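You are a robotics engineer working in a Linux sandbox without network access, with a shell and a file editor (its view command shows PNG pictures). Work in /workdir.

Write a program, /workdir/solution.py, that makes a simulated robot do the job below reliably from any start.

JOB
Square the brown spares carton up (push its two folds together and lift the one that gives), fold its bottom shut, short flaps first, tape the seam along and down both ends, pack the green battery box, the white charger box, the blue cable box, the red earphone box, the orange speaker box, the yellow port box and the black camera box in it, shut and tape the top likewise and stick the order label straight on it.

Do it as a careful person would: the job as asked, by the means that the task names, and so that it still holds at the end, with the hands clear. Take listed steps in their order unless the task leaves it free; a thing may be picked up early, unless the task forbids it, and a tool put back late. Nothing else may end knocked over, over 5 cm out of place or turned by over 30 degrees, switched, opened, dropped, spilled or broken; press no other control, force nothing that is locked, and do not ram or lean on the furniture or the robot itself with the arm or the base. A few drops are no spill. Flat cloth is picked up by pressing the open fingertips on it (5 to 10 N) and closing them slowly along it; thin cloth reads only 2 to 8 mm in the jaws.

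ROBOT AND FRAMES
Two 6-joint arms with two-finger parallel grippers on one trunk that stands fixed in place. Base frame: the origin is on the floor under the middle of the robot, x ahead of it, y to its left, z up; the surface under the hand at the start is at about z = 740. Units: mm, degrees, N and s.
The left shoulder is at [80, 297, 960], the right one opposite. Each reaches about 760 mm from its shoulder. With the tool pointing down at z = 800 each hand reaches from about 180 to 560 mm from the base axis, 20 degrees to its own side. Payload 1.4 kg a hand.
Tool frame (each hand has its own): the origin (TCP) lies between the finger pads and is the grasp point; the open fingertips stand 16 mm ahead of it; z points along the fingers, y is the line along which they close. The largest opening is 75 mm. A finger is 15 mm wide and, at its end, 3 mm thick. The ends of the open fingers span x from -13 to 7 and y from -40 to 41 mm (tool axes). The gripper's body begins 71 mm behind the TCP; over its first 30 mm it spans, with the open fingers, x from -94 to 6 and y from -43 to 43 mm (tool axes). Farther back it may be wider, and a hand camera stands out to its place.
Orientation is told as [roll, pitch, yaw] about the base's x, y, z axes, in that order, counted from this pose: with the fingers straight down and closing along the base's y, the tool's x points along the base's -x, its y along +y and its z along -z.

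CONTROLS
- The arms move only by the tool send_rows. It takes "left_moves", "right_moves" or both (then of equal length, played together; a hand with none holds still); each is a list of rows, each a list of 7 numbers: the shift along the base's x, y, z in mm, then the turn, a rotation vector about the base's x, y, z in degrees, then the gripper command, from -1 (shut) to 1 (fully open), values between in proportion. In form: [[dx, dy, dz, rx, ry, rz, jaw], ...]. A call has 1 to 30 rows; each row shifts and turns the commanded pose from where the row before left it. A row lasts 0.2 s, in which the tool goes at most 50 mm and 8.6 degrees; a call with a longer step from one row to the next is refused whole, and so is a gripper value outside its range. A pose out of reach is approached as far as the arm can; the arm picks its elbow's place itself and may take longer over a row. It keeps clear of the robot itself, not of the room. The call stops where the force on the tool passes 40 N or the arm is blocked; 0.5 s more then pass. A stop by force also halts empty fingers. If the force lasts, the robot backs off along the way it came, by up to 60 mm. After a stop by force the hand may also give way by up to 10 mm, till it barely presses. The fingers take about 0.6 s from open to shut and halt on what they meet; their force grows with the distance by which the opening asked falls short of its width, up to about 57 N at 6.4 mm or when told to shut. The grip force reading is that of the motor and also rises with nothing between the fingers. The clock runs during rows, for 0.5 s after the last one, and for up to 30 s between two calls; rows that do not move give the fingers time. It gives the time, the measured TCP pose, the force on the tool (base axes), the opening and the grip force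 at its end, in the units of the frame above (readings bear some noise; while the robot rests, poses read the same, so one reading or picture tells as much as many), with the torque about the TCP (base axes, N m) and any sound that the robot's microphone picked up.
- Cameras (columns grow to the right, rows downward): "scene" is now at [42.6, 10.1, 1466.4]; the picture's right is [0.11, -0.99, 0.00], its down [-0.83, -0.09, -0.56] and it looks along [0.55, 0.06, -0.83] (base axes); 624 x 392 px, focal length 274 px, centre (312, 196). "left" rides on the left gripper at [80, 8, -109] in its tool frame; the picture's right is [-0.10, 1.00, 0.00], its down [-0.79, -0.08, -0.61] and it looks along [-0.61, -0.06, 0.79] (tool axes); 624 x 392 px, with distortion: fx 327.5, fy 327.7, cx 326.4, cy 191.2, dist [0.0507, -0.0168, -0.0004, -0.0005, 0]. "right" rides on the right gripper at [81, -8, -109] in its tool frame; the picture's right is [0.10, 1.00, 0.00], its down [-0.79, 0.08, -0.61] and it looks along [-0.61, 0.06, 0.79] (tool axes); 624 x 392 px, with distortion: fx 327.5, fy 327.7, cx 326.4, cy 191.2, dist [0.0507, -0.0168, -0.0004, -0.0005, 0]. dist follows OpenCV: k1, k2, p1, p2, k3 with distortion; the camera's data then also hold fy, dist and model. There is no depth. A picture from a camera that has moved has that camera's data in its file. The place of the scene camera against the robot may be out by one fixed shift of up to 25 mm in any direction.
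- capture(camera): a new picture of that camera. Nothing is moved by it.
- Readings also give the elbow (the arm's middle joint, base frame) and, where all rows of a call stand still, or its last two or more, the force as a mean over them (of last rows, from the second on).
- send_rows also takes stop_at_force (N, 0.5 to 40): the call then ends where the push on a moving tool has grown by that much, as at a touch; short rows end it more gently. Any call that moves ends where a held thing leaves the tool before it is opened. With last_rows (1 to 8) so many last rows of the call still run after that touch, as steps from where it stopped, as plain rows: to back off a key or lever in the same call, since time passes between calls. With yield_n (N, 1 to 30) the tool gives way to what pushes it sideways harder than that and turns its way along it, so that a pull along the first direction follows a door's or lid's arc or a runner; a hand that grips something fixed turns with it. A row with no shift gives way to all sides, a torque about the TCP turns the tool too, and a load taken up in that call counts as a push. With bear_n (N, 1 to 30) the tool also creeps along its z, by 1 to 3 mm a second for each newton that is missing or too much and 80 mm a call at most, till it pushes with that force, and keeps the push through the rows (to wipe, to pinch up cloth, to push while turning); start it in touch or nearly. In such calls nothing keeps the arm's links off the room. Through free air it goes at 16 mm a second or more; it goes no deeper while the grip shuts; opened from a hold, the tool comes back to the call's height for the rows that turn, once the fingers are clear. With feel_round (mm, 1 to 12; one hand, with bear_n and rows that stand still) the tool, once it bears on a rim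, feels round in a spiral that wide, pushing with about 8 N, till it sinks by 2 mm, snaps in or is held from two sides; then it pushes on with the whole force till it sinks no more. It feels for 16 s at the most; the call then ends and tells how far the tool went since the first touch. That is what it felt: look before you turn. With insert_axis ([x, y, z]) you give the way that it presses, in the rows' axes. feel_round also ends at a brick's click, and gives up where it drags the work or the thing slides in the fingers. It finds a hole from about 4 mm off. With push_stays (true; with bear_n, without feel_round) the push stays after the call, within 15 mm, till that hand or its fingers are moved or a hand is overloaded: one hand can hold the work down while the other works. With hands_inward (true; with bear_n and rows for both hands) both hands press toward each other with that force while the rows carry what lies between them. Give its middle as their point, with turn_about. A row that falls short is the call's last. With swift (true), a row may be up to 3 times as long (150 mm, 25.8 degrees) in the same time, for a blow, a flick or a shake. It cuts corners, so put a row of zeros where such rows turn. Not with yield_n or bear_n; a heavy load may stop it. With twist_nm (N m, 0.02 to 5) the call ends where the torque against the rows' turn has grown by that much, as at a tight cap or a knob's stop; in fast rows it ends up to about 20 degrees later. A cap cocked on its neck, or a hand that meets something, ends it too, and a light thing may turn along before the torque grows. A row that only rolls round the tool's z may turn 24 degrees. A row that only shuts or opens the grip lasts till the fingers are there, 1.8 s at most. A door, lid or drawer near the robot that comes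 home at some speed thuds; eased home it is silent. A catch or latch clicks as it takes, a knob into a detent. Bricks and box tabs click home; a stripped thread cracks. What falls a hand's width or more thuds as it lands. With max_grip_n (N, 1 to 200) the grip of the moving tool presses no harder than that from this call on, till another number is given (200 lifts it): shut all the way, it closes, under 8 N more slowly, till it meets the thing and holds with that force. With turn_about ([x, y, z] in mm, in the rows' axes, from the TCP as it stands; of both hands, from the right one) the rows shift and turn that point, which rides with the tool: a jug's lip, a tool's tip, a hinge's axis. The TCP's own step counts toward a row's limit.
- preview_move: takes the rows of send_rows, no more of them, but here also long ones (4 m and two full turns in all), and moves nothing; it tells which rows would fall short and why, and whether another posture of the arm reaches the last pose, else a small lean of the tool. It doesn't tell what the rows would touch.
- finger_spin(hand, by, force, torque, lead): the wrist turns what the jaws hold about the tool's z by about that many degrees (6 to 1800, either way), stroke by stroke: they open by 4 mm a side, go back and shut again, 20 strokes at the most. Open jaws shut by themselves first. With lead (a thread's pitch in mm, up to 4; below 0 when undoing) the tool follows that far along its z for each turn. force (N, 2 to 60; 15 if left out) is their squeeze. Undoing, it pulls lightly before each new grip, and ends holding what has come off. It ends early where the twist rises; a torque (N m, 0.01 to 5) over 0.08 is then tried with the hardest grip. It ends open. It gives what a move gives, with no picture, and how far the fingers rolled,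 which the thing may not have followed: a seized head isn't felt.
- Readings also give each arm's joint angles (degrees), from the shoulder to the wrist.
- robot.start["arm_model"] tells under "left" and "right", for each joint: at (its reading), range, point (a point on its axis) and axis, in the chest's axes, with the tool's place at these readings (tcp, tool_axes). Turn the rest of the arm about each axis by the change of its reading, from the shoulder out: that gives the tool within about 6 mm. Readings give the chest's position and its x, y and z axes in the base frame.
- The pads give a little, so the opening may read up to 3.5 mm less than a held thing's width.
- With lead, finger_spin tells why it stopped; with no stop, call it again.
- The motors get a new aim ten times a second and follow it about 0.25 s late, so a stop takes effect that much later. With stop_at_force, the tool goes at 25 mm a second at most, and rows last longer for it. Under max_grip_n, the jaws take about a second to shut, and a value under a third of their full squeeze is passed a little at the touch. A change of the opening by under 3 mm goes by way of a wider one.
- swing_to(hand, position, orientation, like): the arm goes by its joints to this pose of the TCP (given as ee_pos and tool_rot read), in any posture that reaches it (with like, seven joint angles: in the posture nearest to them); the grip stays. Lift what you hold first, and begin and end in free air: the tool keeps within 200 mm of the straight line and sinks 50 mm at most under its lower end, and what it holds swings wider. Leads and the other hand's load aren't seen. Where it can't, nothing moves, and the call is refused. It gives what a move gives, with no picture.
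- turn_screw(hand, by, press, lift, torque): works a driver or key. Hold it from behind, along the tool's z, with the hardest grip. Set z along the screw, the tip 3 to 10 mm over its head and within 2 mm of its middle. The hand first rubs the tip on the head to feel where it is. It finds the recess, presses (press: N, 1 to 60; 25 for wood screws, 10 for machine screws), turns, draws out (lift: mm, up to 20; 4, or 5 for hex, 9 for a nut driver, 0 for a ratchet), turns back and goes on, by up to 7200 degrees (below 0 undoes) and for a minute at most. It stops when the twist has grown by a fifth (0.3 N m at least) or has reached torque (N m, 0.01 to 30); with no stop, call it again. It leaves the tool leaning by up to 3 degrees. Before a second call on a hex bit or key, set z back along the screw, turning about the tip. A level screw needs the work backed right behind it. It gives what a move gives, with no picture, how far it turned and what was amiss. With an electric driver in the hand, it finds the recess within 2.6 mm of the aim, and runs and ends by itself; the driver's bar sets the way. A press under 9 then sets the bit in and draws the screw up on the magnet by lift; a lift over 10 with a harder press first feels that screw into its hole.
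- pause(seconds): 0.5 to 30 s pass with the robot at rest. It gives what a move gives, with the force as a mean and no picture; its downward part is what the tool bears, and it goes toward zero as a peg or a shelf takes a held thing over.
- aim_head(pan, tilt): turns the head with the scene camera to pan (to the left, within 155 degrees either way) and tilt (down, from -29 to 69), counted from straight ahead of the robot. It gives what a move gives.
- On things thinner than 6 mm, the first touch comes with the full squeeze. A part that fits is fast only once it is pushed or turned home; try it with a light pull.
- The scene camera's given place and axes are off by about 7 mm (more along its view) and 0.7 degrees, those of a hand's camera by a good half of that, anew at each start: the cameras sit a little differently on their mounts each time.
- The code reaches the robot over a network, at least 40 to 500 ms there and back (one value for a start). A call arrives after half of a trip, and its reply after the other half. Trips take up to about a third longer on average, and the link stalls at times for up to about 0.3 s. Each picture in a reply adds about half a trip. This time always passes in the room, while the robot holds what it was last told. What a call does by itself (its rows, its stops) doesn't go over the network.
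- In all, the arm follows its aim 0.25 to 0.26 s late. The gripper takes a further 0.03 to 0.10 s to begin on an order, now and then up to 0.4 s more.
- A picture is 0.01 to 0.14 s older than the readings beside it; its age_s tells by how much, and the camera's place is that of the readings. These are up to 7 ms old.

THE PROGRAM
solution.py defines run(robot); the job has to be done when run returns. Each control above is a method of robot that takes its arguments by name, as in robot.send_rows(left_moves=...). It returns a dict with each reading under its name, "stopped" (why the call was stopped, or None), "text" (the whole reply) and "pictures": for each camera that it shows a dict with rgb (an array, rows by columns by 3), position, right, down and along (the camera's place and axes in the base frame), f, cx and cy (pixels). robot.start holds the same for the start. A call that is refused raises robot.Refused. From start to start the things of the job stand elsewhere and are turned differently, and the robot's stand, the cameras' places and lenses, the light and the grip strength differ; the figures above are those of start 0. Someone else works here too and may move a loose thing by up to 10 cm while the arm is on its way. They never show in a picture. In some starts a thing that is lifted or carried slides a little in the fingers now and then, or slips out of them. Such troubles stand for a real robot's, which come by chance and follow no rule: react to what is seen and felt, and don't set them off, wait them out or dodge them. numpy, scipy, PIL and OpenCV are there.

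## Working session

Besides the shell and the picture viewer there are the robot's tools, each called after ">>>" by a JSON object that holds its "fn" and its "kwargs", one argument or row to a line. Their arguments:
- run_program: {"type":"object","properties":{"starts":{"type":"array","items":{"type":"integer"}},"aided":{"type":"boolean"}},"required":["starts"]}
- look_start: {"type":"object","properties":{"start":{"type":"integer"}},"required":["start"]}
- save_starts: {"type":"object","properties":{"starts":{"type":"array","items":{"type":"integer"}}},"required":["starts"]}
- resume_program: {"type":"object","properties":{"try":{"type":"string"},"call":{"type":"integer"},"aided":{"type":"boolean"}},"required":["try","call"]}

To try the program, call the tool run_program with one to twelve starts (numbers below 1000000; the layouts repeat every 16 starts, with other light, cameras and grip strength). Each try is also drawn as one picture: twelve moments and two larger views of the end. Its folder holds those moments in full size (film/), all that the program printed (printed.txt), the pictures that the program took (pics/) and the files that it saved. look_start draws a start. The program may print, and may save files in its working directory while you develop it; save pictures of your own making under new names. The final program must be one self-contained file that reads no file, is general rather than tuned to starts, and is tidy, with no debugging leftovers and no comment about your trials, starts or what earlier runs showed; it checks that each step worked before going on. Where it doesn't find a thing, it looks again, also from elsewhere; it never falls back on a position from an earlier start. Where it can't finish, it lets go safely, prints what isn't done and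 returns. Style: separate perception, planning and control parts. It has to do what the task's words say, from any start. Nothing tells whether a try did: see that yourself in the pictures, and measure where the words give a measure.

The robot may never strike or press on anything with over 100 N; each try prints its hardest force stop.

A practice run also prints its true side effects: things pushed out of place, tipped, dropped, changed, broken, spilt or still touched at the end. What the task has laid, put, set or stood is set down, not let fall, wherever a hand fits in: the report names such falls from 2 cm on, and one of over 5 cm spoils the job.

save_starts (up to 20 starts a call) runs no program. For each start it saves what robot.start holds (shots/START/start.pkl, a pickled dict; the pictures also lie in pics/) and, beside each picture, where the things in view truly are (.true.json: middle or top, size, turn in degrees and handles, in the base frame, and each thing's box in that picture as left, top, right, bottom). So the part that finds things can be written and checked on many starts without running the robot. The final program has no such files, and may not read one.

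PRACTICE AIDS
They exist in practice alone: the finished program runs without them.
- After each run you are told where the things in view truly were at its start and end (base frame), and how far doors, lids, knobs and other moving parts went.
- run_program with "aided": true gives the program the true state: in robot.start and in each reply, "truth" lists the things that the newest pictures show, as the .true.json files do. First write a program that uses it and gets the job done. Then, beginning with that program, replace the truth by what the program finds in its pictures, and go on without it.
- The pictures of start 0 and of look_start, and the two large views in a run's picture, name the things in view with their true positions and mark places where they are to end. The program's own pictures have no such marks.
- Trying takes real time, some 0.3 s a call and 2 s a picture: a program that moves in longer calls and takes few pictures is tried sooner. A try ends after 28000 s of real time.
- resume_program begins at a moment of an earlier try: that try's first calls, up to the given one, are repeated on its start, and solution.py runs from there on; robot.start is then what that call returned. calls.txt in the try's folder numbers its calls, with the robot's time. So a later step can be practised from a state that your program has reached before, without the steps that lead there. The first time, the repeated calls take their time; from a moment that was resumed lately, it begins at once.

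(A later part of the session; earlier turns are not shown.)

```bash
cd /workdir && cat p/f_moves.py
```

```text
# ======================================================================================================
# Planning: the shapes of the hands' moves
#
# Each function gives one aim.  Its first arguments are the planner's to choose, and the last ones tell
# how far the move has got.
# ======================================================================================================

def viewing(roll, pitch, yaw, distance, target):
    """With a target in the part of the hand's picture that the fingers leave free."""
    R = from_rpy(roll, pitch, yaw)
    return Aim(Pose(target - R @ (EYE + unit((-0.42, 0, 0.9)) * distance), R), OPEN)


def resting(hand):
    """Out of the way, and watching the place of work."""
    return viewing(38 * SIDE[hand], -16, -107 * SIDE[hand], 545, vec(440, 0, 850))


CAGE = 48.0
RISING = ((16, 22), (22, 18), (30, 12), (40, 9), (50, 6))


def rising_fold(corner):
    """Where the fold that gives is at a corner angle, and the direction from there to the other fold."""
    fold = vec(0, -Carton.LONG / 2 - Carton.WIDE * cos(corner), Carton.CARD + Carton.WIDE * sin(corner))
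    return fold, unit(vec(0, Carton.LONG / 2, Carton.CARD) - fold)


def bracing(pitch, ground, corner, force=0.0, gap=0.0, high=0.0):
    """The left fingertips against the fold that stays down: on the table, or so high on the wall above it."""
    R = ground.R @ from_rpy(-np.interp(corner, (40, 60, 95), (20, 30, 38)), pitch, 0)
    inset = high * cos(corner) / sin(corner) if corner > 45 else 0.0
    push = -force * rising_fold(corner)[1] * (1, 1, 0) - UP * (0.0 if high else 1.5)
    return touch(ground((0, Carton.LONG / 2 + 5 + gap - inset, high)), R, ground.R @ push)


def caging(pitch, lean, ground, corner, force=0.0, down=0.0, gap=0.0, high=0.0):
    """The open right hand over the fold that gives, with its outer finger behind that fold."""
    fold, inward = rising_fold(corner)
    lean = np.interp(corner, (12, 30, 90, 140), (lean, 24, 24, 14))
    depth = np.interp(corner, (0, 30), (6.5 - 8 * sin(abs(pitch)), CAGE * sin(lean) - 4))
    out = max((Carton.CARD - depth * cos(corner)) / sin(corner), -0.4 * depth) if corner > 30 else -2.0
    return touch(ground(fold + (0, -out - gap, high - depth)), ground.R @ from_rpy(lean, pitch, 0),
                 ground.R @ inward * force - UP * down, CAGE, -1)


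# Ways to pinch the carton: the jaws' opening, the middle between the hands and the slope of the line between them.
# Held behind its middle, the carton goes over by its own weight.  Open fingertips lie side by side, and press it square.
TO_RAISE, TO_TIP = (0, (-28, 0, 0), -0.04), (0, (-40, 0, -8), 0)
TO_SWIVEL, TO_SQUARE = (0, (0, 0, 22), 0), (70, (0, 0, 25), 0)


def pinching(hand, hold, lean, first, last, frame, turned=0.0, force=0.0, gap=0.0):
    """Fingertips on a short wall.  They turn with the carton from their first pitch on, but not beyond the last."""
    side, (jaw, middle, slope) = SIDE[hand], hold
    R = frame.R @ from_rpy(-side * lean, min(first, last - turned), 0) @ rot_z(side * 90 if jaw else 0)
    outward = side * vec(0, 1, slope)
    point = frame(middle + outward * (Carton.LONG / 2 + 6 + gap)) + UP * 0.6 * max(gap - 8, 0)
    return touch(point, R, force * (0.06 * UP - frame.R @ outward), jaw)


def tumbling(carton, goal):
    """The carton's frames, each with its turn, as it goes over forward, just clear of the table, and on to a place."""
    start = carton.across
    corners = start.inv()(np.vstack(carton.parts()))
    frames = []
    for turned in range(0, 91, 10):
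        frame = start.toward(level(*goal), min(turned / 80, 1)) @ Pose(R=rot_y(turned))
        lift = np.interp(turned, (0, 10, 60, 80, 90), (0, 7, 12, 7, -1))
        frames.append((frame.shifted(UP * (TABLE + lift - frame(corners)[:, 2].min())), turned))
    return frames


def swivelling(carton, goal):
    """The carton's frames as it is lifted and turned about the vertical, till its long walls face the robot."""
    start = carton.across
    end = level(*goal[:2], start.p[2])
    return [(start.toward(end, share).shifted(UP * lift), 0)
            for share, lift in ((0, 0), (0, 6), (0.2, 6), (0.4, 6), (0.6, 6), (0.8, 6), (1, 6), (1, -1))]


def folding(hinge, R, radius, angle, force=0.0, gap=0.0):
    """Fingertips on the outside of a flap.  The hinge's frame is level, with y outward."""
    outward = hinge.R @ (0, cos(angle), sin(angle))
    return touch(hinge((0, -radius * sin(angle), radius * cos(angle))) + outward * gap, R, -force * outward)


def folding_short(hand, tilt, lid, *state):
    """On the short flap at the hand's own side.  The lid's x points to the right."""
    side = SIDE[hand]
    hinge = lid @ level(-side * Carton.LONG / 2, 0, -1.5 * Carton.CARD, 90 * side)
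    return folding(hinge, lid.R @ rot_x(tilt) @ from_rpy(0, -22, 90 - 90 * side), 63, *state)


SHORT_FOLD = ((0, 0, 50), (0, 0, 25), (20, 1, 16), (40, 2, 11), (65, 3, 8), (90, 3, 6), (110, 3, 8), (130, 3, 10), (147, 3, 11))
SHORT_RELEASE = ((120, 1, 9), (90, 0, 8), (60, 0, 30), (35, 0, 50))


def folding_long(hand, lean, pitch, lid, angle, *state):
    """On the long flap at the hand's own side.  The lid's x points away from the robot."""
    side = SIDE[hand]
    hinge = lid @ level(HOLD_AT, side * Carton.WIDE / 2, -0.5 * Carton.CARD, 90 - 90 * side)
    radius = 66 if hand == "left" else np.interp(angle, (40, 90), (62, 50))
    return folding(hinge, lid.R @ from_rpy(-side * lean, pitch, 0), radius, angle, *state)


HOLD_AT = -50.0


def straddling(pitch, lid, jaw, lean, force):
    """The left hand with one fingertip on its own long flap, and the other one opening out over the seam."""
    return touch(lid((HOLD_AT, 21, 0.5)), lid.R @ from_rpy(-lean, pitch, 0), -UP * force, jaw, 1)


STRADDLE = ((19, 25, 6), (38, 25, 6), (38, 25, 6), (38, 0, 6), (38, 0, 9), (38, 0, 12))


def steadying(lean, pitch, lid, down=0.0, along=0.0):
    """The left fingertips on the lid, beside the way of the tape."""
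    return touch(lid((10, 60, 3)), lid.R @ from_rpy(-lean, pitch, 0), lid.R @ (along, 0, -down))


def gripping_flap(side, pitch, lid, high=0.0, jaw=0.0):
    """The jaws over the edge of a long flap that stands up."""
    return Aim(lid @ Pose((0, side * (Carton.WIDE + Carton.CARD) / 2, Carton.FLAP - 15 + high), from_rpy(0, pitch, 0)), jaw)


def gun_grasp(pitch, turn):
    """The tool's pose in the gun's frame.  Taping needs the turn of 180, which has the camera over the roll."""
    return Pose((-50, -18, -3), from_rpy(0, -pitch, 0) @ rot_z(turn))


def reaching_gun(gun, grasp):
    """The aims over the gun's handle and round it."""
    return [Aim((gun @ grasp).shifted(UP * high), 48) for high in (90, 0)]


def taping(grasp, lid, along, high, lean, push_along=0.0, push_up=0.0):
    """The gun upright over the seam, leaning toward the robot, with its roller's axle at a place in the lid's frame.

    On the upright carton it goes no lower than to where the bottom's tape ends.
    """
    R = lid.R @ axes_along((0, -1, 0), (sin(lean), 0, -cos(lean)))
    gun = Pose(lid((along, 0, max(high, TABLE + 60 - lid.p[2]))) - R @ Gun.ROLLER, R)
    return Aim(gun @ grasp, 0.0, lid.R @ (push_along, 0, push_up), grasp.inv()(Gun.ROLLER))


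TAPE_APPROACH = ((168, 54, 22), (163, -51, 15), (149, -51, 15))
TAPE_STICK = ((136, -51, 15), (136, -51, 15, -2), (136, -51, 15, -4), (136, -51, 15, -5))
TAPE_UP = ((136, -28, 16, -5.5), (136, -3, 18, -5.5), (136, 5, 20, -3), (136, 10, 21, -1), (132, 15, 22))
TAPE_OVER = tuple((124 - 5 * step, 14 + 1.2 * step, 22) for step in range(9))
TAPE_ON = ((80, 12, 22, 0, -6),)
TAPE_BACK = ((114, 12, 22, 0, -6), (114, 12, 22, 0, -7))
TAPE_ALONG = ((60, 12, 26, -1, -6), (-100, 12, 38, -1, -6))
TAPE_ROUND = ((-116, 12, 41, -1, -3), (-127, 12, 43, -1, -1), (-140, 8, 45, -1, 0), (-144, -10, 47, 0, -0.5),
              (-136, -13, 47, 2), (-136, -13, 47, 4), (-136, -26, 47, 5))
TAPE_DOWN = ((-136, -54, 47, 5, -1),)
TAPE_CUT = tuple((-136, -54, lean, 5) for lean in (41, 36, 31, 26))
TAPE_LEAVE = ((-138, -54, 30), (-160, -54, 25), (-165, 50, 25))


def box_grasp(box, turn, pitch):
    """The tool's pose in a box's frame."""
    half = box.size[2] / 2
    high = max(half - 17, 3 + 8 * sin(abs(pitch)) - half)
    return touch(rot_z(turn) @ (7 * sin(pitch), 0, high), from_rpy(0, -pitch, turn)).pose


def box_width(box, grasp):
    """How wide a box is for the fingers."""
    along, across = np.abs(grasp.R[:2, 1])
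    return min((box.size[0] + 16 * across) / max(along, 1e-6), (box.size[1] + 16 * along) / max(across, 1e-6))


def reaching(box, grasp, room=22.0):
    """The aims over a box and round it."""
    aim = Aim(box.pose @ grasp, min(box_width(box, grasp) + room, OPEN))
    return [aim.shifted(UP * 40 - aim.pose.R[:, 2] * 30), aim]


def lowering(first, last, box, grasp, lid):
    """The way of a held box into the open carton: down the middle, and then over to its place.

    The hand leans toward the robot, by the first angle over the flaps and by the last one at the place.
    """
    along, across, high = lid.inv()(box.pose.p)
    over = Carton.FLAP + 20 + box.size[2] / 2 - high
    way = []
    for inward, up, lean in ((1, over, first), (1, 0.6 * over, 0.65 * first), (0.7, 50, max(last, 0.3 * first)), (0, 36, last), (0, 0, last)):
        shift = lid.R @ (-0.14 * along * inward, (0.5 * lean - 0.8 * across) * inward, up + box.size[1] / 2 * sin(lean))
        way.append(Aim(Pose(box.pose.p + shift, from_rotvec(lid.R[:, 0] * lean) @ box.pose.R) @ grasp, box_width(box, grasp) + 8))
    return way


def sliding(R, point, force=0.0, high=0.0):
    """Fingertips on top of a thing, to draw it over the table."""
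    return touch(point + UP * (3 + high), R, -UP * force)


def holding_label(skew, label, dip, high=0.0, along=0.0, back=0.0, jaw=0.0):
    """The jaws, nearly level, round the near end of the label."""
    R = label.R @ rot_y(dip) @ rot_z(skew) @ from_rpy(0, -90, 0) @ rot_z(-90)
    return touch(label((along - 41, -14, high)) - R[:, 2] * back, R, jaw=jaw)


LABEL_APPROACH = ((15, 70, 0, 50, 26), (15, -5, 0, 50, 26), (15, -2, 0, 0, 26))
LABEL_LIFT = ((15, 6), (15, 30), (8, 110, -30))
LABEL_LAY = ((5, 90), (10, 55, 12), (15, 40, 9), (22, 25, 4))
LABEL_DABS = ((20, 0), (-2, 0), (-24, 0), (-46, 0), (-46, -25), (-46, 25), (46, 25), (46, -25))
LABEL_LEAVE = ((30, 18, 3, 0, 14), (30, 18, 3, 25, 14), (30, 30, 3, 45, 14))


def dabbing(lean, pitch, label, along, across, high=0.0, force=0.0):
    """The left fingertips on the label."""
    return touch(label((along, across, 3 + high)), label.R @ from_rpy(-lean, pitch, 0), -UP * force)
```

```bash
cd /workdir && sed -n 1,230p p/g_plan.py
```

```text
# ======================================================================================================
# Planning: choosing postures, places and routes
# ======================================================================================================

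def gun_load(grasp):
    return Load(Gun.WEIGHT, grasp.inv()(Gun.MASS_CENTRE), Gun.blocks(grasp.inv()))


def box_load(box, grasp):
    return Load(0.6, grasp.inv().p, [box.at(grasp.inv())])


def best_of(choices, rate, enough=9.0):
    """The first choice that rates high enough, or else the best one; and its rating."""
    best = (None, -np.inf)
    for choice in choices:
        rating = rate(choice)
        if rating > best[1]:
            best = (choice, rating)
        if rating >= enough:
            break
    return best


class Planner:
    """Chooses how each move is made, so that the joints reach and nothing is hit."""

    # For each box, in the order of packing: its possible places across the carton, and what it goes on.
    STOWAGE = {"green": ((30,), "end"), "blue": ((-31, 30), "end"), "yellow": ((-28, 28), "end"), "red": ((34,), "floor"),
               "white": ((-28,), "floor"), "black": ((34,), "red"), "orange": ((-28,), "white")}
    ROUTE_ROOM = 25.0

    def __init__(self, world, arms):
        self.world, self.arms = world, arms

    # ---- rating

    def judge(self, touched=(), ignored=(), extra=()):
        """A function that tells how much room (mm) or joint travel (degrees), whichever is less, aims leave a hand.

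        The fingers may touch the table and the things named in touched.
        """
        for_fingers = Solids(self.world.obstacles("table", *touched, *ignored) + list(extra))
        for_body, for_guard = Solids(self.world.obstacles(*ignored) + list(extra)), Solids([World.PLATE])

        def ease(hand, aims, load=Load()):
            kin = self.arms[hand].kin
            postures = [kin.inverse(aim.pose) for aim in aims]
            margin = min(kin.margin(q) for q in postures) - 1
            if margin < 0:
                return margin - 20
            balls = [np.vstack([kin.balls(q, aim.jaw), carried(aim.pose, load.balls)]) for q, aim in zip(postures, aims)]
            return min(margin, for_fingers.clearance(np.vstack([b[:FINGER_BALLS] for b in balls])),
                       for_body.clearance(np.vstack([b[FINGER_BALLS:] for b in balls])),
                       for_guard.clearance(np.vstack([carried(aim.pose, GUARD) for aim in aims])) - 3)
        return ease

    def choose(self, hand, move, choices, states, ease=None):
        """A move with its first arguments bound to the choice that suits all of the states."""
        ease = ease or self.judge(ignored=["carton"])
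        choice, rating = best_of(choices, lambda choice: ease(hand, [move(*choice, *state) for state in states]))
        trace("choose", hand, getattr(move, "func", move).__name__, choice, rating)
        if rating < 0:
            raise Failed(f"the {hand} hand has no room for its move")
        return partial(move, *choice)

    # ---- routes

    def route(self, hand, start, goal, jaw, other):
        """Postures that lead a hand from one posture to an aim, clear of the things and of the other arm's balls."""
        arm = self.arms[hand]
        end = arm.kin.inverse(goal.pose)
        if arm.kin.margin(end) < -2:
            raise Failed(f"the {hand} hand cannot reach {goal.pose.p.round()}")
        solids = Solids(self.world.obstacles())

        def room(q):
            balls = arm.balls(q, jaw)
            return min(solids.clearance(balls), between(balls, other) - 10)

        first, last = room(start) - 3, room(end) - 3

        def spare(path):
            worst = 0.0
            for index in sorted(range(1, len(path) - 1), key=lambda index: index % 4):
                worst = min(worst, room(path[index]) - min(self.ROUTE_ROOM, first + 3 * index, last + 3 * (len(path) - 1 - index)))
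                if worst < -20:
                    break
            return worst

        path, rating = best_of((self.spaced(arm.kin, [start, *vias, end]) for vias in self.detours(hand, start, end)), spare, -1.0)
        if rating < -1: trace("route", hand, rating)
        if rating < -15:
            raise Failed(f"the {hand} hand finds no clear way to {goal.pose.p.round()}")
        return path

    def detours(self, hand, start, end):
        """Lists of postures to go by, the plainest first."""
        kin = self.arms[hand].kin

        def raised(q, by):
            above = kin.inverse(kin.forward(q).shifted(UP * by))
            return above if kin.margin(above) > 2 else np.clip(q - vec(0, by / 12, by / 8, 0, 0, 0), kin.LOW + 25 * np.eye(6)[2], kin.HIGH)

        yield []
        for by in (60, 130, 220):
            yield from ([raised((start + end) / 2, by)], [raised(start, by)], [raised(end, by)], [raised(start, by), raised(end, by)])
        rest = kin.inverse(resting(hand).pose)
        for by in (60, 150):
            yield [raised(start, by), rest, raised(end, by)]
        chance = np.random.default_rng(0)
        for _ in range(60):
            yield [np.clip(raised(q, 80) + chance.normal(size=6) * (20, 10, 15, 25, 25, 20), kin.LOW + 25, kin.HIGH - 5) for q in (start, end)]

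    @staticmethod
    def spaced(kin, corners):
        """Postures along straight lines between the given ones, half a row apart at full speed."""
        path = [corners[0]]
        for a, b in zip(corners, corners[1:]):
            poses = [kin.forward(q) for q in np.linspace(a, b, 4)]
            far, turn = np.max([one.gap(two) for one, two in zip(poses, poses[1:])], axis=0) * 3
            path += list(np.linspace(a, b, 2 + int(max(far / 22, turn / 3.9, np.abs(b - a).max() / 4)))[1:])

    def apart(self, paths):
        """Whether both arms can go their ways at the same time."""
        return all(between(*[self.arms[hand].balls(path[round(share * (len(path) - 1))], OPEN) for hand, path in paths.items()]) > 30
                   for share in np.linspace(0.05, 0.95, 14))

    # ---- looking

    def view(self, hand, target, distance):
        heading = self.heading(hand, target)
        choices = [(0, pitch, heading + turn, distance + farther)
                   for farther in (0, 60, 120) for pitch in (15, 5, -5, -15, -25, -35) for turn in (0, -40, 40)]
        return self.choose(hand, viewing, choices, [(target,)], lambda *way: self.judge()(*way) / 2)(target)

    def view_from(self, hand, target, distance, direction, angle):
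        """A sideways hand's view of a target, from about an angle off a direction."""
        def off(choice):
            return abs(math.degrees(math.acos(unit(viewing(*choice, target).pose(EYE) - target) @ direction)) - angle)
        side = SIDE[hand]
        choices = [(side * roll, pitch, -side * yaw, distance)
                   for roll in range(-30, 61, 15) for pitch in range(-60, 31, 15) for yaw in range(60, 136, 15)]
        return self.choose(hand, viewing, sorted(choices, key=off), [(target,)], lambda *way: self.judge()(*way) / 2)(target)

    def calibration_views(self, hand):
        """Views of the flat carton from postures that differ widely in every joint."""
        side, ease, views = SIDE[hand], self.judge(), []
        for roll, pitch, yaw, distance, aside in ((-35, 10, 0, 340, 60), (-50, 30, 50, 360, 0), (-10, -20, 55, 300, 80),
                                                  (10, 50, 90, 300, 80), (25, 40, -110, 300, 80), (10, -20, -110, 300, 80)):
            target = self.world.carton.pose.p + (0, side * aside, 0)
            nudges = sorted(itertools.product((0, -12, 12), (0, -12, 12), (0, -15, 15)), key=np.count_nonzero)
            view, rating = best_of((viewing(side * roll + a, pitch + b, side * yaw + c, distance, target) for a, b, c in nudges),
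                                   lambda aim: ease(hand, [aim, aim.shifted(-UP * 25)]), 5.0)
            if rating > 1:
                views.append(view)
        return views

    @staticmethod
    def nearer(point):
        return "left" if point[1] > 0 else "right"

    def heading(self, hand, point):
        return atan2(*(point - self.arms[hand].kin.base)[1::-1])

    # ---- the carton

    def work_place(self):
        """The level frame on the table where the carton is worked on, with x along the seam as it is taped."""
        table = self.world.table.p
        x, y = max(420, table[0] - World.TABLE_SIZE[0] / 2 + 140), np.clip(table[1] + 55, -20, 20)
        ease = self.judge(ignored=["carton", "gun", *Box.SIZES])
        heading = np.interp(x, (420, 490), (-27, -36))
        place, rating = best_of((level(x + more, y, TABLE, heading + turn) for more in (0, 15) for turn in (0, -4, 4)),
                                lambda place: min(self.tape_grasp(lid, ease=ease)[1] for lid in self.lids(place)))
        trace("work", place.p, place.yaw, rating)
        return place

    def open_carton(self):
        """The carton as it is to stand for packing: near the table's edge, where the hands reach down into it."""
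        x = max(370, self.world.table.p[0] - World.TABLE_SIZE[0] / 2 + 95)
        return Carton(level(x, -20, TABLE + Carton.LID, 90), flaps=(0, 0, 0, 0, 90, 90, 90, 90))

    @staticmethod
    def lids(work):
        """The carton's upper end at the place of work: upright, and standing on its top flaps."""
        return [work.shifted(UP * (2 * Carton.LID + flaps)) for flaps in (0, Carton.FLAP)]

    def squaring(self, ground, ignored=()):
        """The frame between the places where the folds are pushed, that frame once the walls stand and both hands' moves; and their rating."""
        ease = self.judge(ignored=["carton", *ignored])
        shift = np.clip(ground.p[1] + 20, 0, 70)

        def rated(along):
            first = ground @ Pose((along, 0, 0))
            last = first @ Pose((0, -shift, 0))
            left = best_of((-10, -25, -35, -45), lambda pitch: ease("left", [
                bracing(pitch, first, 2, 0, 8, 50), bracing(pitch, first, 2, 0, 5), bracing(pitch, first, 2, 0, -25),
                bracing(pitch, last, 95, 0, 0, 20), bracing(pitch, last, 95, 0, 130, 150)]))
            right = best_of(itertools.product((-20, -32, -42), (24, 18)), lambda choice: ease("right", [
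                caging(*choice, first, 2, 0, 0, 12, 60), caging(*choice, first, 2, 0, 0, 12), caging(*choice, first, 60),
                caging(*choice, last, 95), caging(*choice, last, 140)]))
            return (first, last, partial(bracing, left[0]), partial(caging, *right[0])), min(left[1], right[1])
        return best_of(map(rated, (0, -12, 25)), lambda plan: plan[1], 6.0)[0]

    def flat_place(self):
        """Where the flat carton has to lie to leave the right hand room beside the gun."""
        places = (self.world.carton.ground @ Pose((0, aside, 0)) for aside in (0, 20, 35, 50, 65))
        return best_of(places, lambda ground: self.squaring(ground, Box.SIZES)[1], 4.0)[0]

    def carton_slide(self, ground):
        """The left hand's move that draws the flat carton to a place, and the points on it where that begins and ends."""
        points = [frame((0, 60, 12)) for frame in (self.world.carton.ground, ground @ Pose((0, 8, 0)))]
        postures = [(from_rpy(0, pitch, 0),) for pitch in (-10, -25, -40)]
        return self.choose("left", sliding, postures, [(point, 0, high) for point in points for high in (0, 45)]), *points

    def turning(self, goal, standing):
        """The carton's frames, the hold and the hands' moves that turn it over toward a place, or press it square if it is standing.

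        A carton that lies askew, or leaves the hands no room for that, is swivelled there instead.
        """
        carton = self.world.carton
        if not carton.askew:
            hold = TO_SQUARE if standing else TO_TIP if carton.stands else TO_RAISE
            frames = (swivelling if standing else tumbling)(carton, goal)
            with contextlib.suppress(Failed):
                return frames, hold, self.pinches(frames, hold)
        frames = swivelling(carton, goal)
        return frames, TO_SWIVEL, self.pinches(frames, TO_SWIVEL)
```

```bash
cd /workdir && sed -n 231,440p p/g_plan.py
```

```text
    def pinches(self, frames, hold):
        """For each hand, how it pinches the carton through its frames."""
        if frames[-1][1]:
            pitches = sorted(itertools.product(range(-80, -39, 5), range(-25, 31, 5)), key=lambda pair: abs(pair[1] - pair[0] - 80))
        else:
            pitches = [(pitch, pitch) for pitch in (-20, -35, -5, -50, 10, -65, 25, -80)]
        choices = [(hold, lean, *pair) for pair in pitches for lean in ((55, 65) if hold is TO_SQUARE else (37, 30, 24))]
        states = [(*frames[0], 0, 35), *frames[::2], frames[-1], (*frames[-1], 0, 35)]
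        return {hand: self.choose(hand, partial(pinching, hand), choices, states) for hand in HANDS}

    def short_folds(self, lid):
        states = [(lid, *state) for state in SHORT_FOLD[::2] + SHORT_RELEASE[-1:]]
        return {hand: self.choose(hand, partial(folding_short, hand), [(12,), (17,), (22,), (27,)], states) for hand in HANDS}

    def long_folds(self, lid):
        states = [(lid, 0, 0, 40), (lid, 40), (lid, 90)]
        choices = {"left": [(25, -40), (25, -48)], "right": [(45, -10), (45, -22), (45, 5), (38, -30)]}
        return {hand: self.choose(hand, partial(folding_long, hand), choices[hand], states) for hand in HANDS}

    def flap_grip(self, lids):
        states = [(lids[0], 45, 50), *[(lid,) for lid in lids], (lids[-1], 45, 50)]
        return self.choose("left", gripping_flap, [(side, pitch) for pitch in (-20, -10, -30, -40) for side in (-1, 1)], states)

    def steady(self, lid):
        return partial(self.choose("left", steadying, [(38, -20), (38, -32), (38, -44)], [(lid,)]), lid)

    # ---- the gun and the label

    def tape_grasp(self, lid, places=(), ease=None):
        """The grasp on the gun that suits a stroke over a lid and the places where it lies, and its rating."""
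        ease = ease or self.judge(ignored=["carton", "gun"])
        states = TAPE_APPROACH[:2] + (TAPE_ON[-1], TAPE_ALONG[-1], TAPE_ROUND[3], TAPE_DOWN[-1]) + TAPE_LEAVE[1:]
        return best_of((gun_grasp(pitch, 180) for pitch in (20, 12, 5)), lambda grasp: min(
            [ease("right", [taping(grasp, lid, *state) for state in states], gun_load(grasp))]
            + [ease("right", reaching_gun(place, grasp)) for place in places]), 6.0)

    def carry_grasp(self, places, ease=None):
        """The grasp that takes the gun from one lying place to another, and its rating."""
        ease = ease or self.judge(ignored=["gun"])
        return best_of((gun_grasp(pitch, 0) for pitch in (30, 20, 10, 0)),
                       lambda grasp: ease("right", [aim for place in places for aim in reaching_gun(place, grasp)]))

    def gun_parking(self, work):
        """Where the gun can lie, turned so that it can be taken for taping, and out of the way of all else."""
        home = self.world.gun
        free = self.judge(ignored=["gun", "carton", *Box.SIZES])
        ease = self.judge(ignored=["gun", "carton", *Box.SIZES], extra=[Block(work, (250, 180, 540))])
        zones = Solids(self.work_zones(work) + self.world.obstacles("table", "gun", "carton", *Box.SIZES))
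        boxes = Solids(self.world.boxes.values())
        at_label = np.vstack([carried(holding_label(30, self.world.feeder, *state).pose, hand_balls(26)) for state in LABEL_APPROACH])

        def rate(place):
            balls = np.vstack([block.balls for block in Gun.blocks(place)])
            room = min(zones.clearance(balls) - 5, Solids(Gun.blocks(place)).clearance(at_label) - 5, self.world.on_table(balls[:, :3]))
            if room < 0:
                return room - 50
            rating = min(room, self.carry_grasp([home, place], ease)[1])
            for lid in self.lids(work):
                grasp, taking = self.tape_grasp(lid, [place], free)
                rating = min(rating, taking + 3, ease("right", reaching_gun(place, grasp)) + 3)
            return rating if boxes.clearance(balls) > 20 else min(rating, 4.0)

        places = [level(x, home.p[1] + dy, home.p[2], yaw) for x in range(380, 521, 20) for dy in range(-60, 101, 15) for yaw in (80, 92, 68, 56)]
        place, rating = best_of(sorted(places, key=lambda place: abs(place.p[0] - 450) + abs(place.p[1] + 390) / 2), rate)
        trace("parking", place.p, place.yaw, rating)
        if rating < 0:
            raise Failed("there is no room to lay the gun ready")
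        return place

    def label_moves(self, lid):
        """Where the label goes on the lid, how the right hand holds it and how the left presses it."""
        label, ease = self.world.feeder, self.judge(touched=["feeder", "carton"])

        def rate(choice):
            place, skew = choice
            return ease("right", [holding_label(skew, label, *state) for state in LABEL_APPROACH + LABEL_LIFT]
                        + [holding_label(skew, place, *state) for state in LABEL_LAY + LABEL_LEAVE])
        places = [lid @ Pose((along, -42, 0)) for along in (25, 45, 0)]
        (place, skew), rating = best_of(itertools.product(places, (30, 38, 45, 22)), rate)
        trace("label", lid.inv()(place.p), skew, rating)
        if rating < 0:
            raise Failed("the label cannot be brought to the carton")
        dab = self.choose("left", dabbing, [(35, -25), (35, -40), (25, -50)], [(place, 45, 60, 60), (place, 45, -25), (place, -45, -25)])
        return place, partial(holding_label, skew), partial(dab, place)

    # ---- the boxes

    @staticmethod
    def work_zones(work):
        """The room on the table that the carton and the gun sweep at the place of work."""
        turning = [Block(level(*work.p, yaw), (265, 195, 200)) for yaw in np.linspace(-90, work.yaw, 5)]
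        return turning + [Block(level(*work.p), (290, 265, 200)), Block(work, (380, 70, 200))]

    @staticmethod
    def squaring_zones(ground, work):
        """The room that the fingers need beside the flat carton, and the carton on its way to the place of work."""
        sweep = [Block(ground.toward(level(*work.p), share), (285, 260, 200)) for share in (0.3, 0.6)]
        return sweep + [span(ground, (-45, 35), (-340, 165), (0, 100))]

    def stowing(self, name, hand):
        """The free places for a box in the upright carton.  Each hand reaches the end that is away from its own side."""
        places, under = self.STOWAGE[name]
        along, high = (73 * SIDE[hand], 2 * Carton.CARD) if under == "end" else (0, Carton.CARD + Box.SIZES.get(under, (0, 0, 0))[2])
        boxes = [Box(name, Pose((along, across, high + Box.SIZES[name][2] / 2 - 2 * Carton.LID))) for across in places]
        packed = self.world.packed.values()
        if name == "blue" and any(box.pose.p[0] < 0 for box in packed) and hand == "right":
            return []
        return [box.at(self.world.carton.lid @ box.pose) for box in boxes if Solids(packed).clearance(box.balls) > -6]

    def packing(self, box):
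        """The hand, the grasp, the place in the upright carton and the way there for a box; None if it cannot be taken as it lies."""
        carton = self.world.carton
        ease = self.judge(ignored=["carton", box.name], extra=Carton(carton.pose).panels()[:8])
        pitches = (35, 30, 40) if self.STOWAGE[box.name][1] == "end" else (0, 6, -6)
        hand = self.nearer(box.pose.p)

        def choices():
            for stowed, pitch, turn in itertools.product(self.stowing(box.name, hand), pitches, (0, 180)):
                grasp, place = box_grasp(box, turn, pitch), stowed.at(stowed.pose.moved(0, 0, turn + 90 - 90 * SIDE[hand]))
                if ease(hand, reaching(box, grasp)) > 3:
                    for last, first in itertools.product((0, 6, 12), (12, 22, 32)):
                        yield hand, grasp, place, lowering(first, last, place, grasp, carton.lid)
        plan, rating = best_of(choices(), lambda plan: ease(hand, plan[3]), 3.5)
        return plan if rating > -3 else None

    def foreseen(self, name, gun):
        """A planner for the time when the named box is to be packed."""
        world, order = copy.copy(self.world), list(self.STOWAGE)
        world.carton, world.gun = self.open_carton(), gun
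        world.boxes = {other: box for other, box in world.boxes.items() if other in order[order.index(name):]}
        return Planner(world, self.arms)

    def grasps(self, box):
        """The hands and grasps that can take a box as it lies, the surest first."""
        ease = self.judge(ignored=[box.name])
        hands = [hand for hand in HANDS if box.pose.p[1] * SIDE[hand] > -120]
        for skews, pitch in itertools.product(((0,), (-14, 14), (-27, 27), (-38, 38)), (0, 15, 28, 38, 47)):
            for skew, turn, hand in itertools.product(skews, (0, 180, 90, 270), hands):
                grasp = box_grasp(box, turn + skew, pitch)
                if box_width(box, grasp) < OPEN - 9 and ease(hand, reaching(box, grasp)) > 3:
                    yield hand, grasp

    def within_reach(self, box):
        """Whether a box can be taken, if need be after it has been drawn nearer."""
        if any(self.grasps(box)):
            return True
        slide = self.slide(box)
        return slide is not None and any(self.grasps(slide[-1]))

    def restaging(self, box, zones, later):
        """The hand, the grasp, a place outside the zones and the way there, for a box that the planner later has to pack; or None."""
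        ease = self.judge(ignored=[box.name])
        grasps = list(itertools.islice(self.grasps(box), 3))
        for suits in (later.packing, lambda place: zones and any(later.grasps(place))):
            for hand, grasp in grasps:
                for place in itertools.islice(self.free_places(box, hand, grasp, zones), 300):
                    way = reaching(place, grasp, 16)
                    if ease(hand, way) > 4 and suits(place):
                        return hand, grasp, place, way
        return None

    def free_places(self, box, hand, grasp, zones):
        """A box at places on the table that leave room round it, the handiest first."""
        x, y = World.TABLE_SIZE[:2] / 2 - 30
        spots = self.world.table(grid((-x, x), (-y, y), box.size[2] / 2, 44).reshape(-1, 3))
        away = np.linalg.norm((spots - self.arms[hand].kin.base)[:, :2], axis=1)
        things = Solids(self.world.obstacles("table", *Box.SIZES) + zones
                        + [Block(other.pose, other.size + 28) for other in self.world.boxes.values() if other.name != box.name])
        rated = []
        for spot, far in zip(spots[away < 640], away[away < 640]):
            room = things.clearance(np.array([(*spot, box.size[1] / 2)]))
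            if room > 10:
                rated.append((abs(far - 400) - 4 * min(room, 50), tuple(spot)))
        for (_, spot), turn in itertools.product(sorted(rated), (0, -35, 35, -70, 70)):
            place = box.at(level(*spot, self.heading(hand, vec(*spot)) + turn - atan2(-grasp.R[0, 1], grasp.R[1, 1])))
            if things.clearance(place.balls) > 10:
                yield place

    def slide(self, box):
        """The hand, its move and the place to which a box that is too far to be taken can be drawn; or None."""
        ease, things = self.judge(ignored=[box.name]), Solids(self.world.obstacles("table", box.name))
        hand = self.nearer(box.pose.p + (0, 50, 0))
        heading = self.heading(hand, box.pose.p)
        least = min(things.clearance(box.balls) - 1, 20)
        postures = [from_rpy(0, -pitch, heading + turn) @ rot_z(spin) for turn in (0, -25, 25) for pitch in (25, 35, 45, 52, 58) for spin in (90, -90)]
        for far, turn in sorted(itertools.product(range(30, 151, 20), range(-60, 61, 15)), key=lambda pull: -pull[0] * cos(pull[1])):
            way = [box.at(box.pose.shifted(rot_z(heading + turn) @ (-far * share, 0, 0))) for share in np.linspace(0, 1, 6)]
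            if min(things.clearance(stage.balls) for stage in way) > least and self.world.on_table(way[-1].corners) > 10:
                R, rating = best_of(postures, lambda R: ease(hand, [sliding(R, box.top, 0, 45), sliding(R, box.top), sliding(R, way[-1].top)]))
                if rating > 0:
                    return hand, partial(sliding, R), way[-1]
        return None

    def retreat(self, hand, aim):
        """The short straight move that frees a hand best."""
        back, outward, ease = -aim.pose.R[:, 2], vec(0, SIDE[hand], 0), self.judge()
        ways = [aim.shifted(unit(way) * far) for far in (60, 130, 210) for way in (back + UP * 0.5, UP, UP + outward)]
        return best_of(ways, lambda way: ease(hand, [way], self.arms[hand].load), 15.0)[0]
```

```bash
cd /workdir && cat p/h_control.py
```

```text
# ======================================================================================================
# Control
# ======================================================================================================

class Arm(ArmModel):
    """Turns aims into commands that allow for the arm's errors, its friction and its softness."""

    FRICTION = vec(0.42, 1.12, 1.0, 1.0, 1.1, 0.97)
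    DROOP = vec(0, 0.18, 0.1, 0, 0, 0)

    def __init__(self, hand, start):
        super().__init__(hand)
        self.nominal = Kinematics(hand)
        self.read(start)
        self.mount = self.read_pose.inv() @ Camera(start["pictures"][hand]).pose
        self.restart(self.width)

    def read(self, readings):
        self.joints = np.delete(np.array(readings[self.hand + "_joint angles"], float), 2)
        self.read_pose = Pose(readings[self.hand + "_ee_pos"], from_rpy(*readings[self.hand + "_tool_rot"]))
        self.width = readings[self.hand + "_gripper_width"]

    def restart(self, jaw):
        """Go on from the measured pose, as the robot does after a stop."""
        self.command, self.sent, self.wanted, self.lead = self.read_pose, self.joints, self.joints, np.zeros(6)
        self.aim = Aim(self.kin.forward(self.wanted), jaw)

    def correct(self, errors):
        self.errors, self.kin = errors, Kinematics(self.hand, errors)
        self.aim = Aim(self.kin.forward(self.wanted), self.aim.jaw)

    @property
    def torque(self):
        """What the joints exert beyond the arm's own weight and friction."""
        return np.radians(self.sent - self.joints - self.lead * self.FRICTION + self.DROOP) * self.STIFFNESS

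    @property
    def angles(self):
        return self.joints - slack(self.joints, self.lead) - self.FLEX * self.torque

    @property
    def pose(self):
        return self.kin.forward(self.angles)

    @property
    def point(self):
        """Where the working point is."""
        return self.pose(self.aim.at)

    @property
    def miss(self):
        """From where the working point should be to where it is."""
        return self.point - self.aim.pose(self.aim.at)

    def push(self):
        """The force that the hand exerts at its working point."""
        trust = 1 / (np.radians(self.FRICTION) * self.STIFFNESS)
        levers = self.levers(self.angles, self.aim.at)
        return np.linalg.lstsq(levers * trust[:, None], (self.torque - self.burden(self.angles)) * trust, rcond=None)[0]

    def lacking(self, direction):
        """The further force along a direction that would bring the working point to its aim."""
        levers = self.levers(self.angles, self.aim.at) @ direction
        return -self.miss @ direction / np.sum(1000 * levers ** 2 / self.STIFFNESS)

    def step_to(self, aim):
        """The shift and the turn of the command that lead on to an aim."""
        q = self.kin.inverse(aim.pose)
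        if self.kin.margin(q) < -6:
            raise Failed(f"the {self.hand} hand cannot reach {aim.pose.p.round()}")
        self.lead = np.clip(self.lead + (q - self.wanted) / 0.25, -1, 1)
        self.wanted, self.aim = q, aim
        q = q + slack(q, self.lead) + self.lead * self.FRICTION - self.DROOP + self.give(q, aim)
        self.sent = np.clip(q, self.kin.LOW + vec(1, 1, 17, 0.5, 1, 1), self.kin.HIGH - 0.5)
        before, self.command = self.command, self.nominal.forward(self.sent)
        return np.r_[self.command.p - before.p, to_rotvec(self.command.R @ before.R.T)]


class Rig:
    """Both arms."""

    ROW_TIME, ROWS, SETTLING, ROW_SHIFT, ROW_TURN = 0.2, 30, 2, 49.0, 8.4

    def __init__(self, robot):
        self.robot, self.heard = robot, ""
        self.arms = {hand: Arm(hand, robot.start) for hand in HANDS}
        self.adrift = set()

    def call(self, control, **arguments):
        try:
            return getattr(self.robot, control)(**arguments)
        except self.robot.Refused as refusal:
            raise Failed(f"the robot has refused a call: {refusal}") from None

    def take(self, reply):
        self.heard += str(reply.get("heard", ""))
        for arm in self.arms.values():
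            arm.read(reply)
        return reply

    def play(self, tracks, **options):
        """Play one aim a row for each hand in tracks."""
        for hand, track in tracks.items():
            kin = self.arms[hand].kin
            if min(kin.margin(kin.inverse(aim.pose)) for aim in track) < -6:
                raise Failed(f"a move of the {hand} hand leads out of its reach")
        rows = {hand: [] for hand in tracks}
        for aims in zip(*tracks.values()):
            steps = [self.arms[hand].step_to(aim) for hand, aim in zip(tracks, aims)]
            parts = 1 + int(max(max(np.linalg.norm(s[:3]) / self.ROW_SHIFT, np.linalg.norm(s[3:]) / self.ROW_TURN) for s in steps))
            for hand, aim, step in zip(tracks, aims, steps):
                rows[hand] += [[*map(float, step / parts), float(np.clip(2 * aim.jaw / OPEN - 1, -1, 1))]] * parts
        count = max(map(len, rows.values()))
        size = count if count <= self.ROWS else self.ROWS - self.SETTLING
        for first in range(0, count, size):
            settling = self.SETTLING if first + size < count else 0
            parts = {hand: rows[hand][first:first + size] for hand in rows}
            self.send({hand: part + [[0.0] * 6 + part[-1][6:]] * settling for hand, part in parts.items()}, options)

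    def send(self, rows, options):
        reply = self.take(self.call("send_rows", **{hand + "_moves": rows[hand] for hand in rows}, **options))
        halted = [hand for hand in HANDS if reply["stopped"] or f"{hand} hand out of reach" in reply["text"]]
        for hand in halted:
            arm = self.arms[hand]
            arm.restart((rows[hand][-1][6] + 1) * OPEN / 2 if hand in rows else arm.aim.jaw)
            self.adrift.add(hand)
            if f"({hand} hand): the held thing left" in reply["text"]:
                arm.load = Load()
        if halted:
            raise Failed(reply["stopped"] or f"the {halted[0]} hand fell short of its way")

    def move(self, speed=120.0, turn=36.0, rest=0, grip=None, **ways):
        """Lead hands through their aims on straight lines, in step with each other, and rest for some rows."""
        ways = {hand: [way] if isinstance(way, Aim) else list(way) for hand, way in ways.items()}
        tracks = {hand: [self.arms[hand].aim] for hand in ways}
        for index in range(max(map(len, ways.values()))):
            legs = {hand: (tracks[hand][-1], way[min(index, len(way) - 1)]) for hand, way in ways.items()}
            gaps = [a.pose.gap(b.pose) for a, b in legs.values()]
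            count = 1 + int(max(max(far / speed, angle / turn) for far, angle in gaps) / self.ROW_TIME)
            for hand, (a, b) in legs.items():
                tracks[hand] += [a.toward(b, (k + 1) / count) for k in range(count)]
        self.play({hand: track[1:] + track[-1:] * rest for hand, track in tracks.items()}, **({"max_grip_n": grip} if grip else {}))

    def follow(self, paths, jaws, rest=1):
        """Lead hands along paths of postures, easing in and out."""
        length = max(len(path) for path in paths.values()) - 1
        count = math.ceil(length / 2) + 2
        pace = np.minimum(np.minimum(np.arange(count) + 1.5, np.arange(count)[::-1] + 0.8), 3)
        tracks = {}
        for hand, path in paths.items():
            places = np.cumsum(pace) / pace.sum() * (len(path) - 1)
            postures = np.column_stack([np.interp(places, np.arange(len(path)), joint) for joint in path.T])
            tracks[hand] = [Aim(self.arms[hand].kin.forward(q), jaws[hand]) for q in postures]
        self.play({hand: track + track[-1:] * rest for hand, track in tracks.items()})

    def jaws(self, hand, opening, grip=None):
        """Open or shut a hand where it is.  Returns the opening that it comes to."""
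        self.move(rest=3, grip=grip, **{hand: self.arms[hand].aim.opened(opening)})
        return self.arms[hand].width

    def listen(self):
        """What has been heard since the last time."""
        heard, self.heard = self.heard, ""
        return heard

    def pause(self, seconds):
        self.take(self.call("pause", seconds=seconds))

    def anchor(self, hand):
        """After a stop, make the robot's commanded pose the same as the one reckoned here.  The hand must be in free air."""
        if hand in self.adrift:
            arm = self.arms[hand]
            orientation = Rotation.from_matrix(arm.command.R @ TOOL_DOWN).as_euler("xyz", degrees=True)
            self.take(self.call("swing_to", hand=hand, position=arm.command.p.tolist(), orientation=orientation.tolist(),
                                like=np.insert(arm.sent, 2, 0).tolist()))
            self.adrift.remove(hand)

    def aim_head(self, pan, tilt):
        self.take(self.call("aim_head", pan=pan, tilt=tilt))

    def picture(self, camera):
        return self.call("capture", camera=camera)["pictures"][camera]
```

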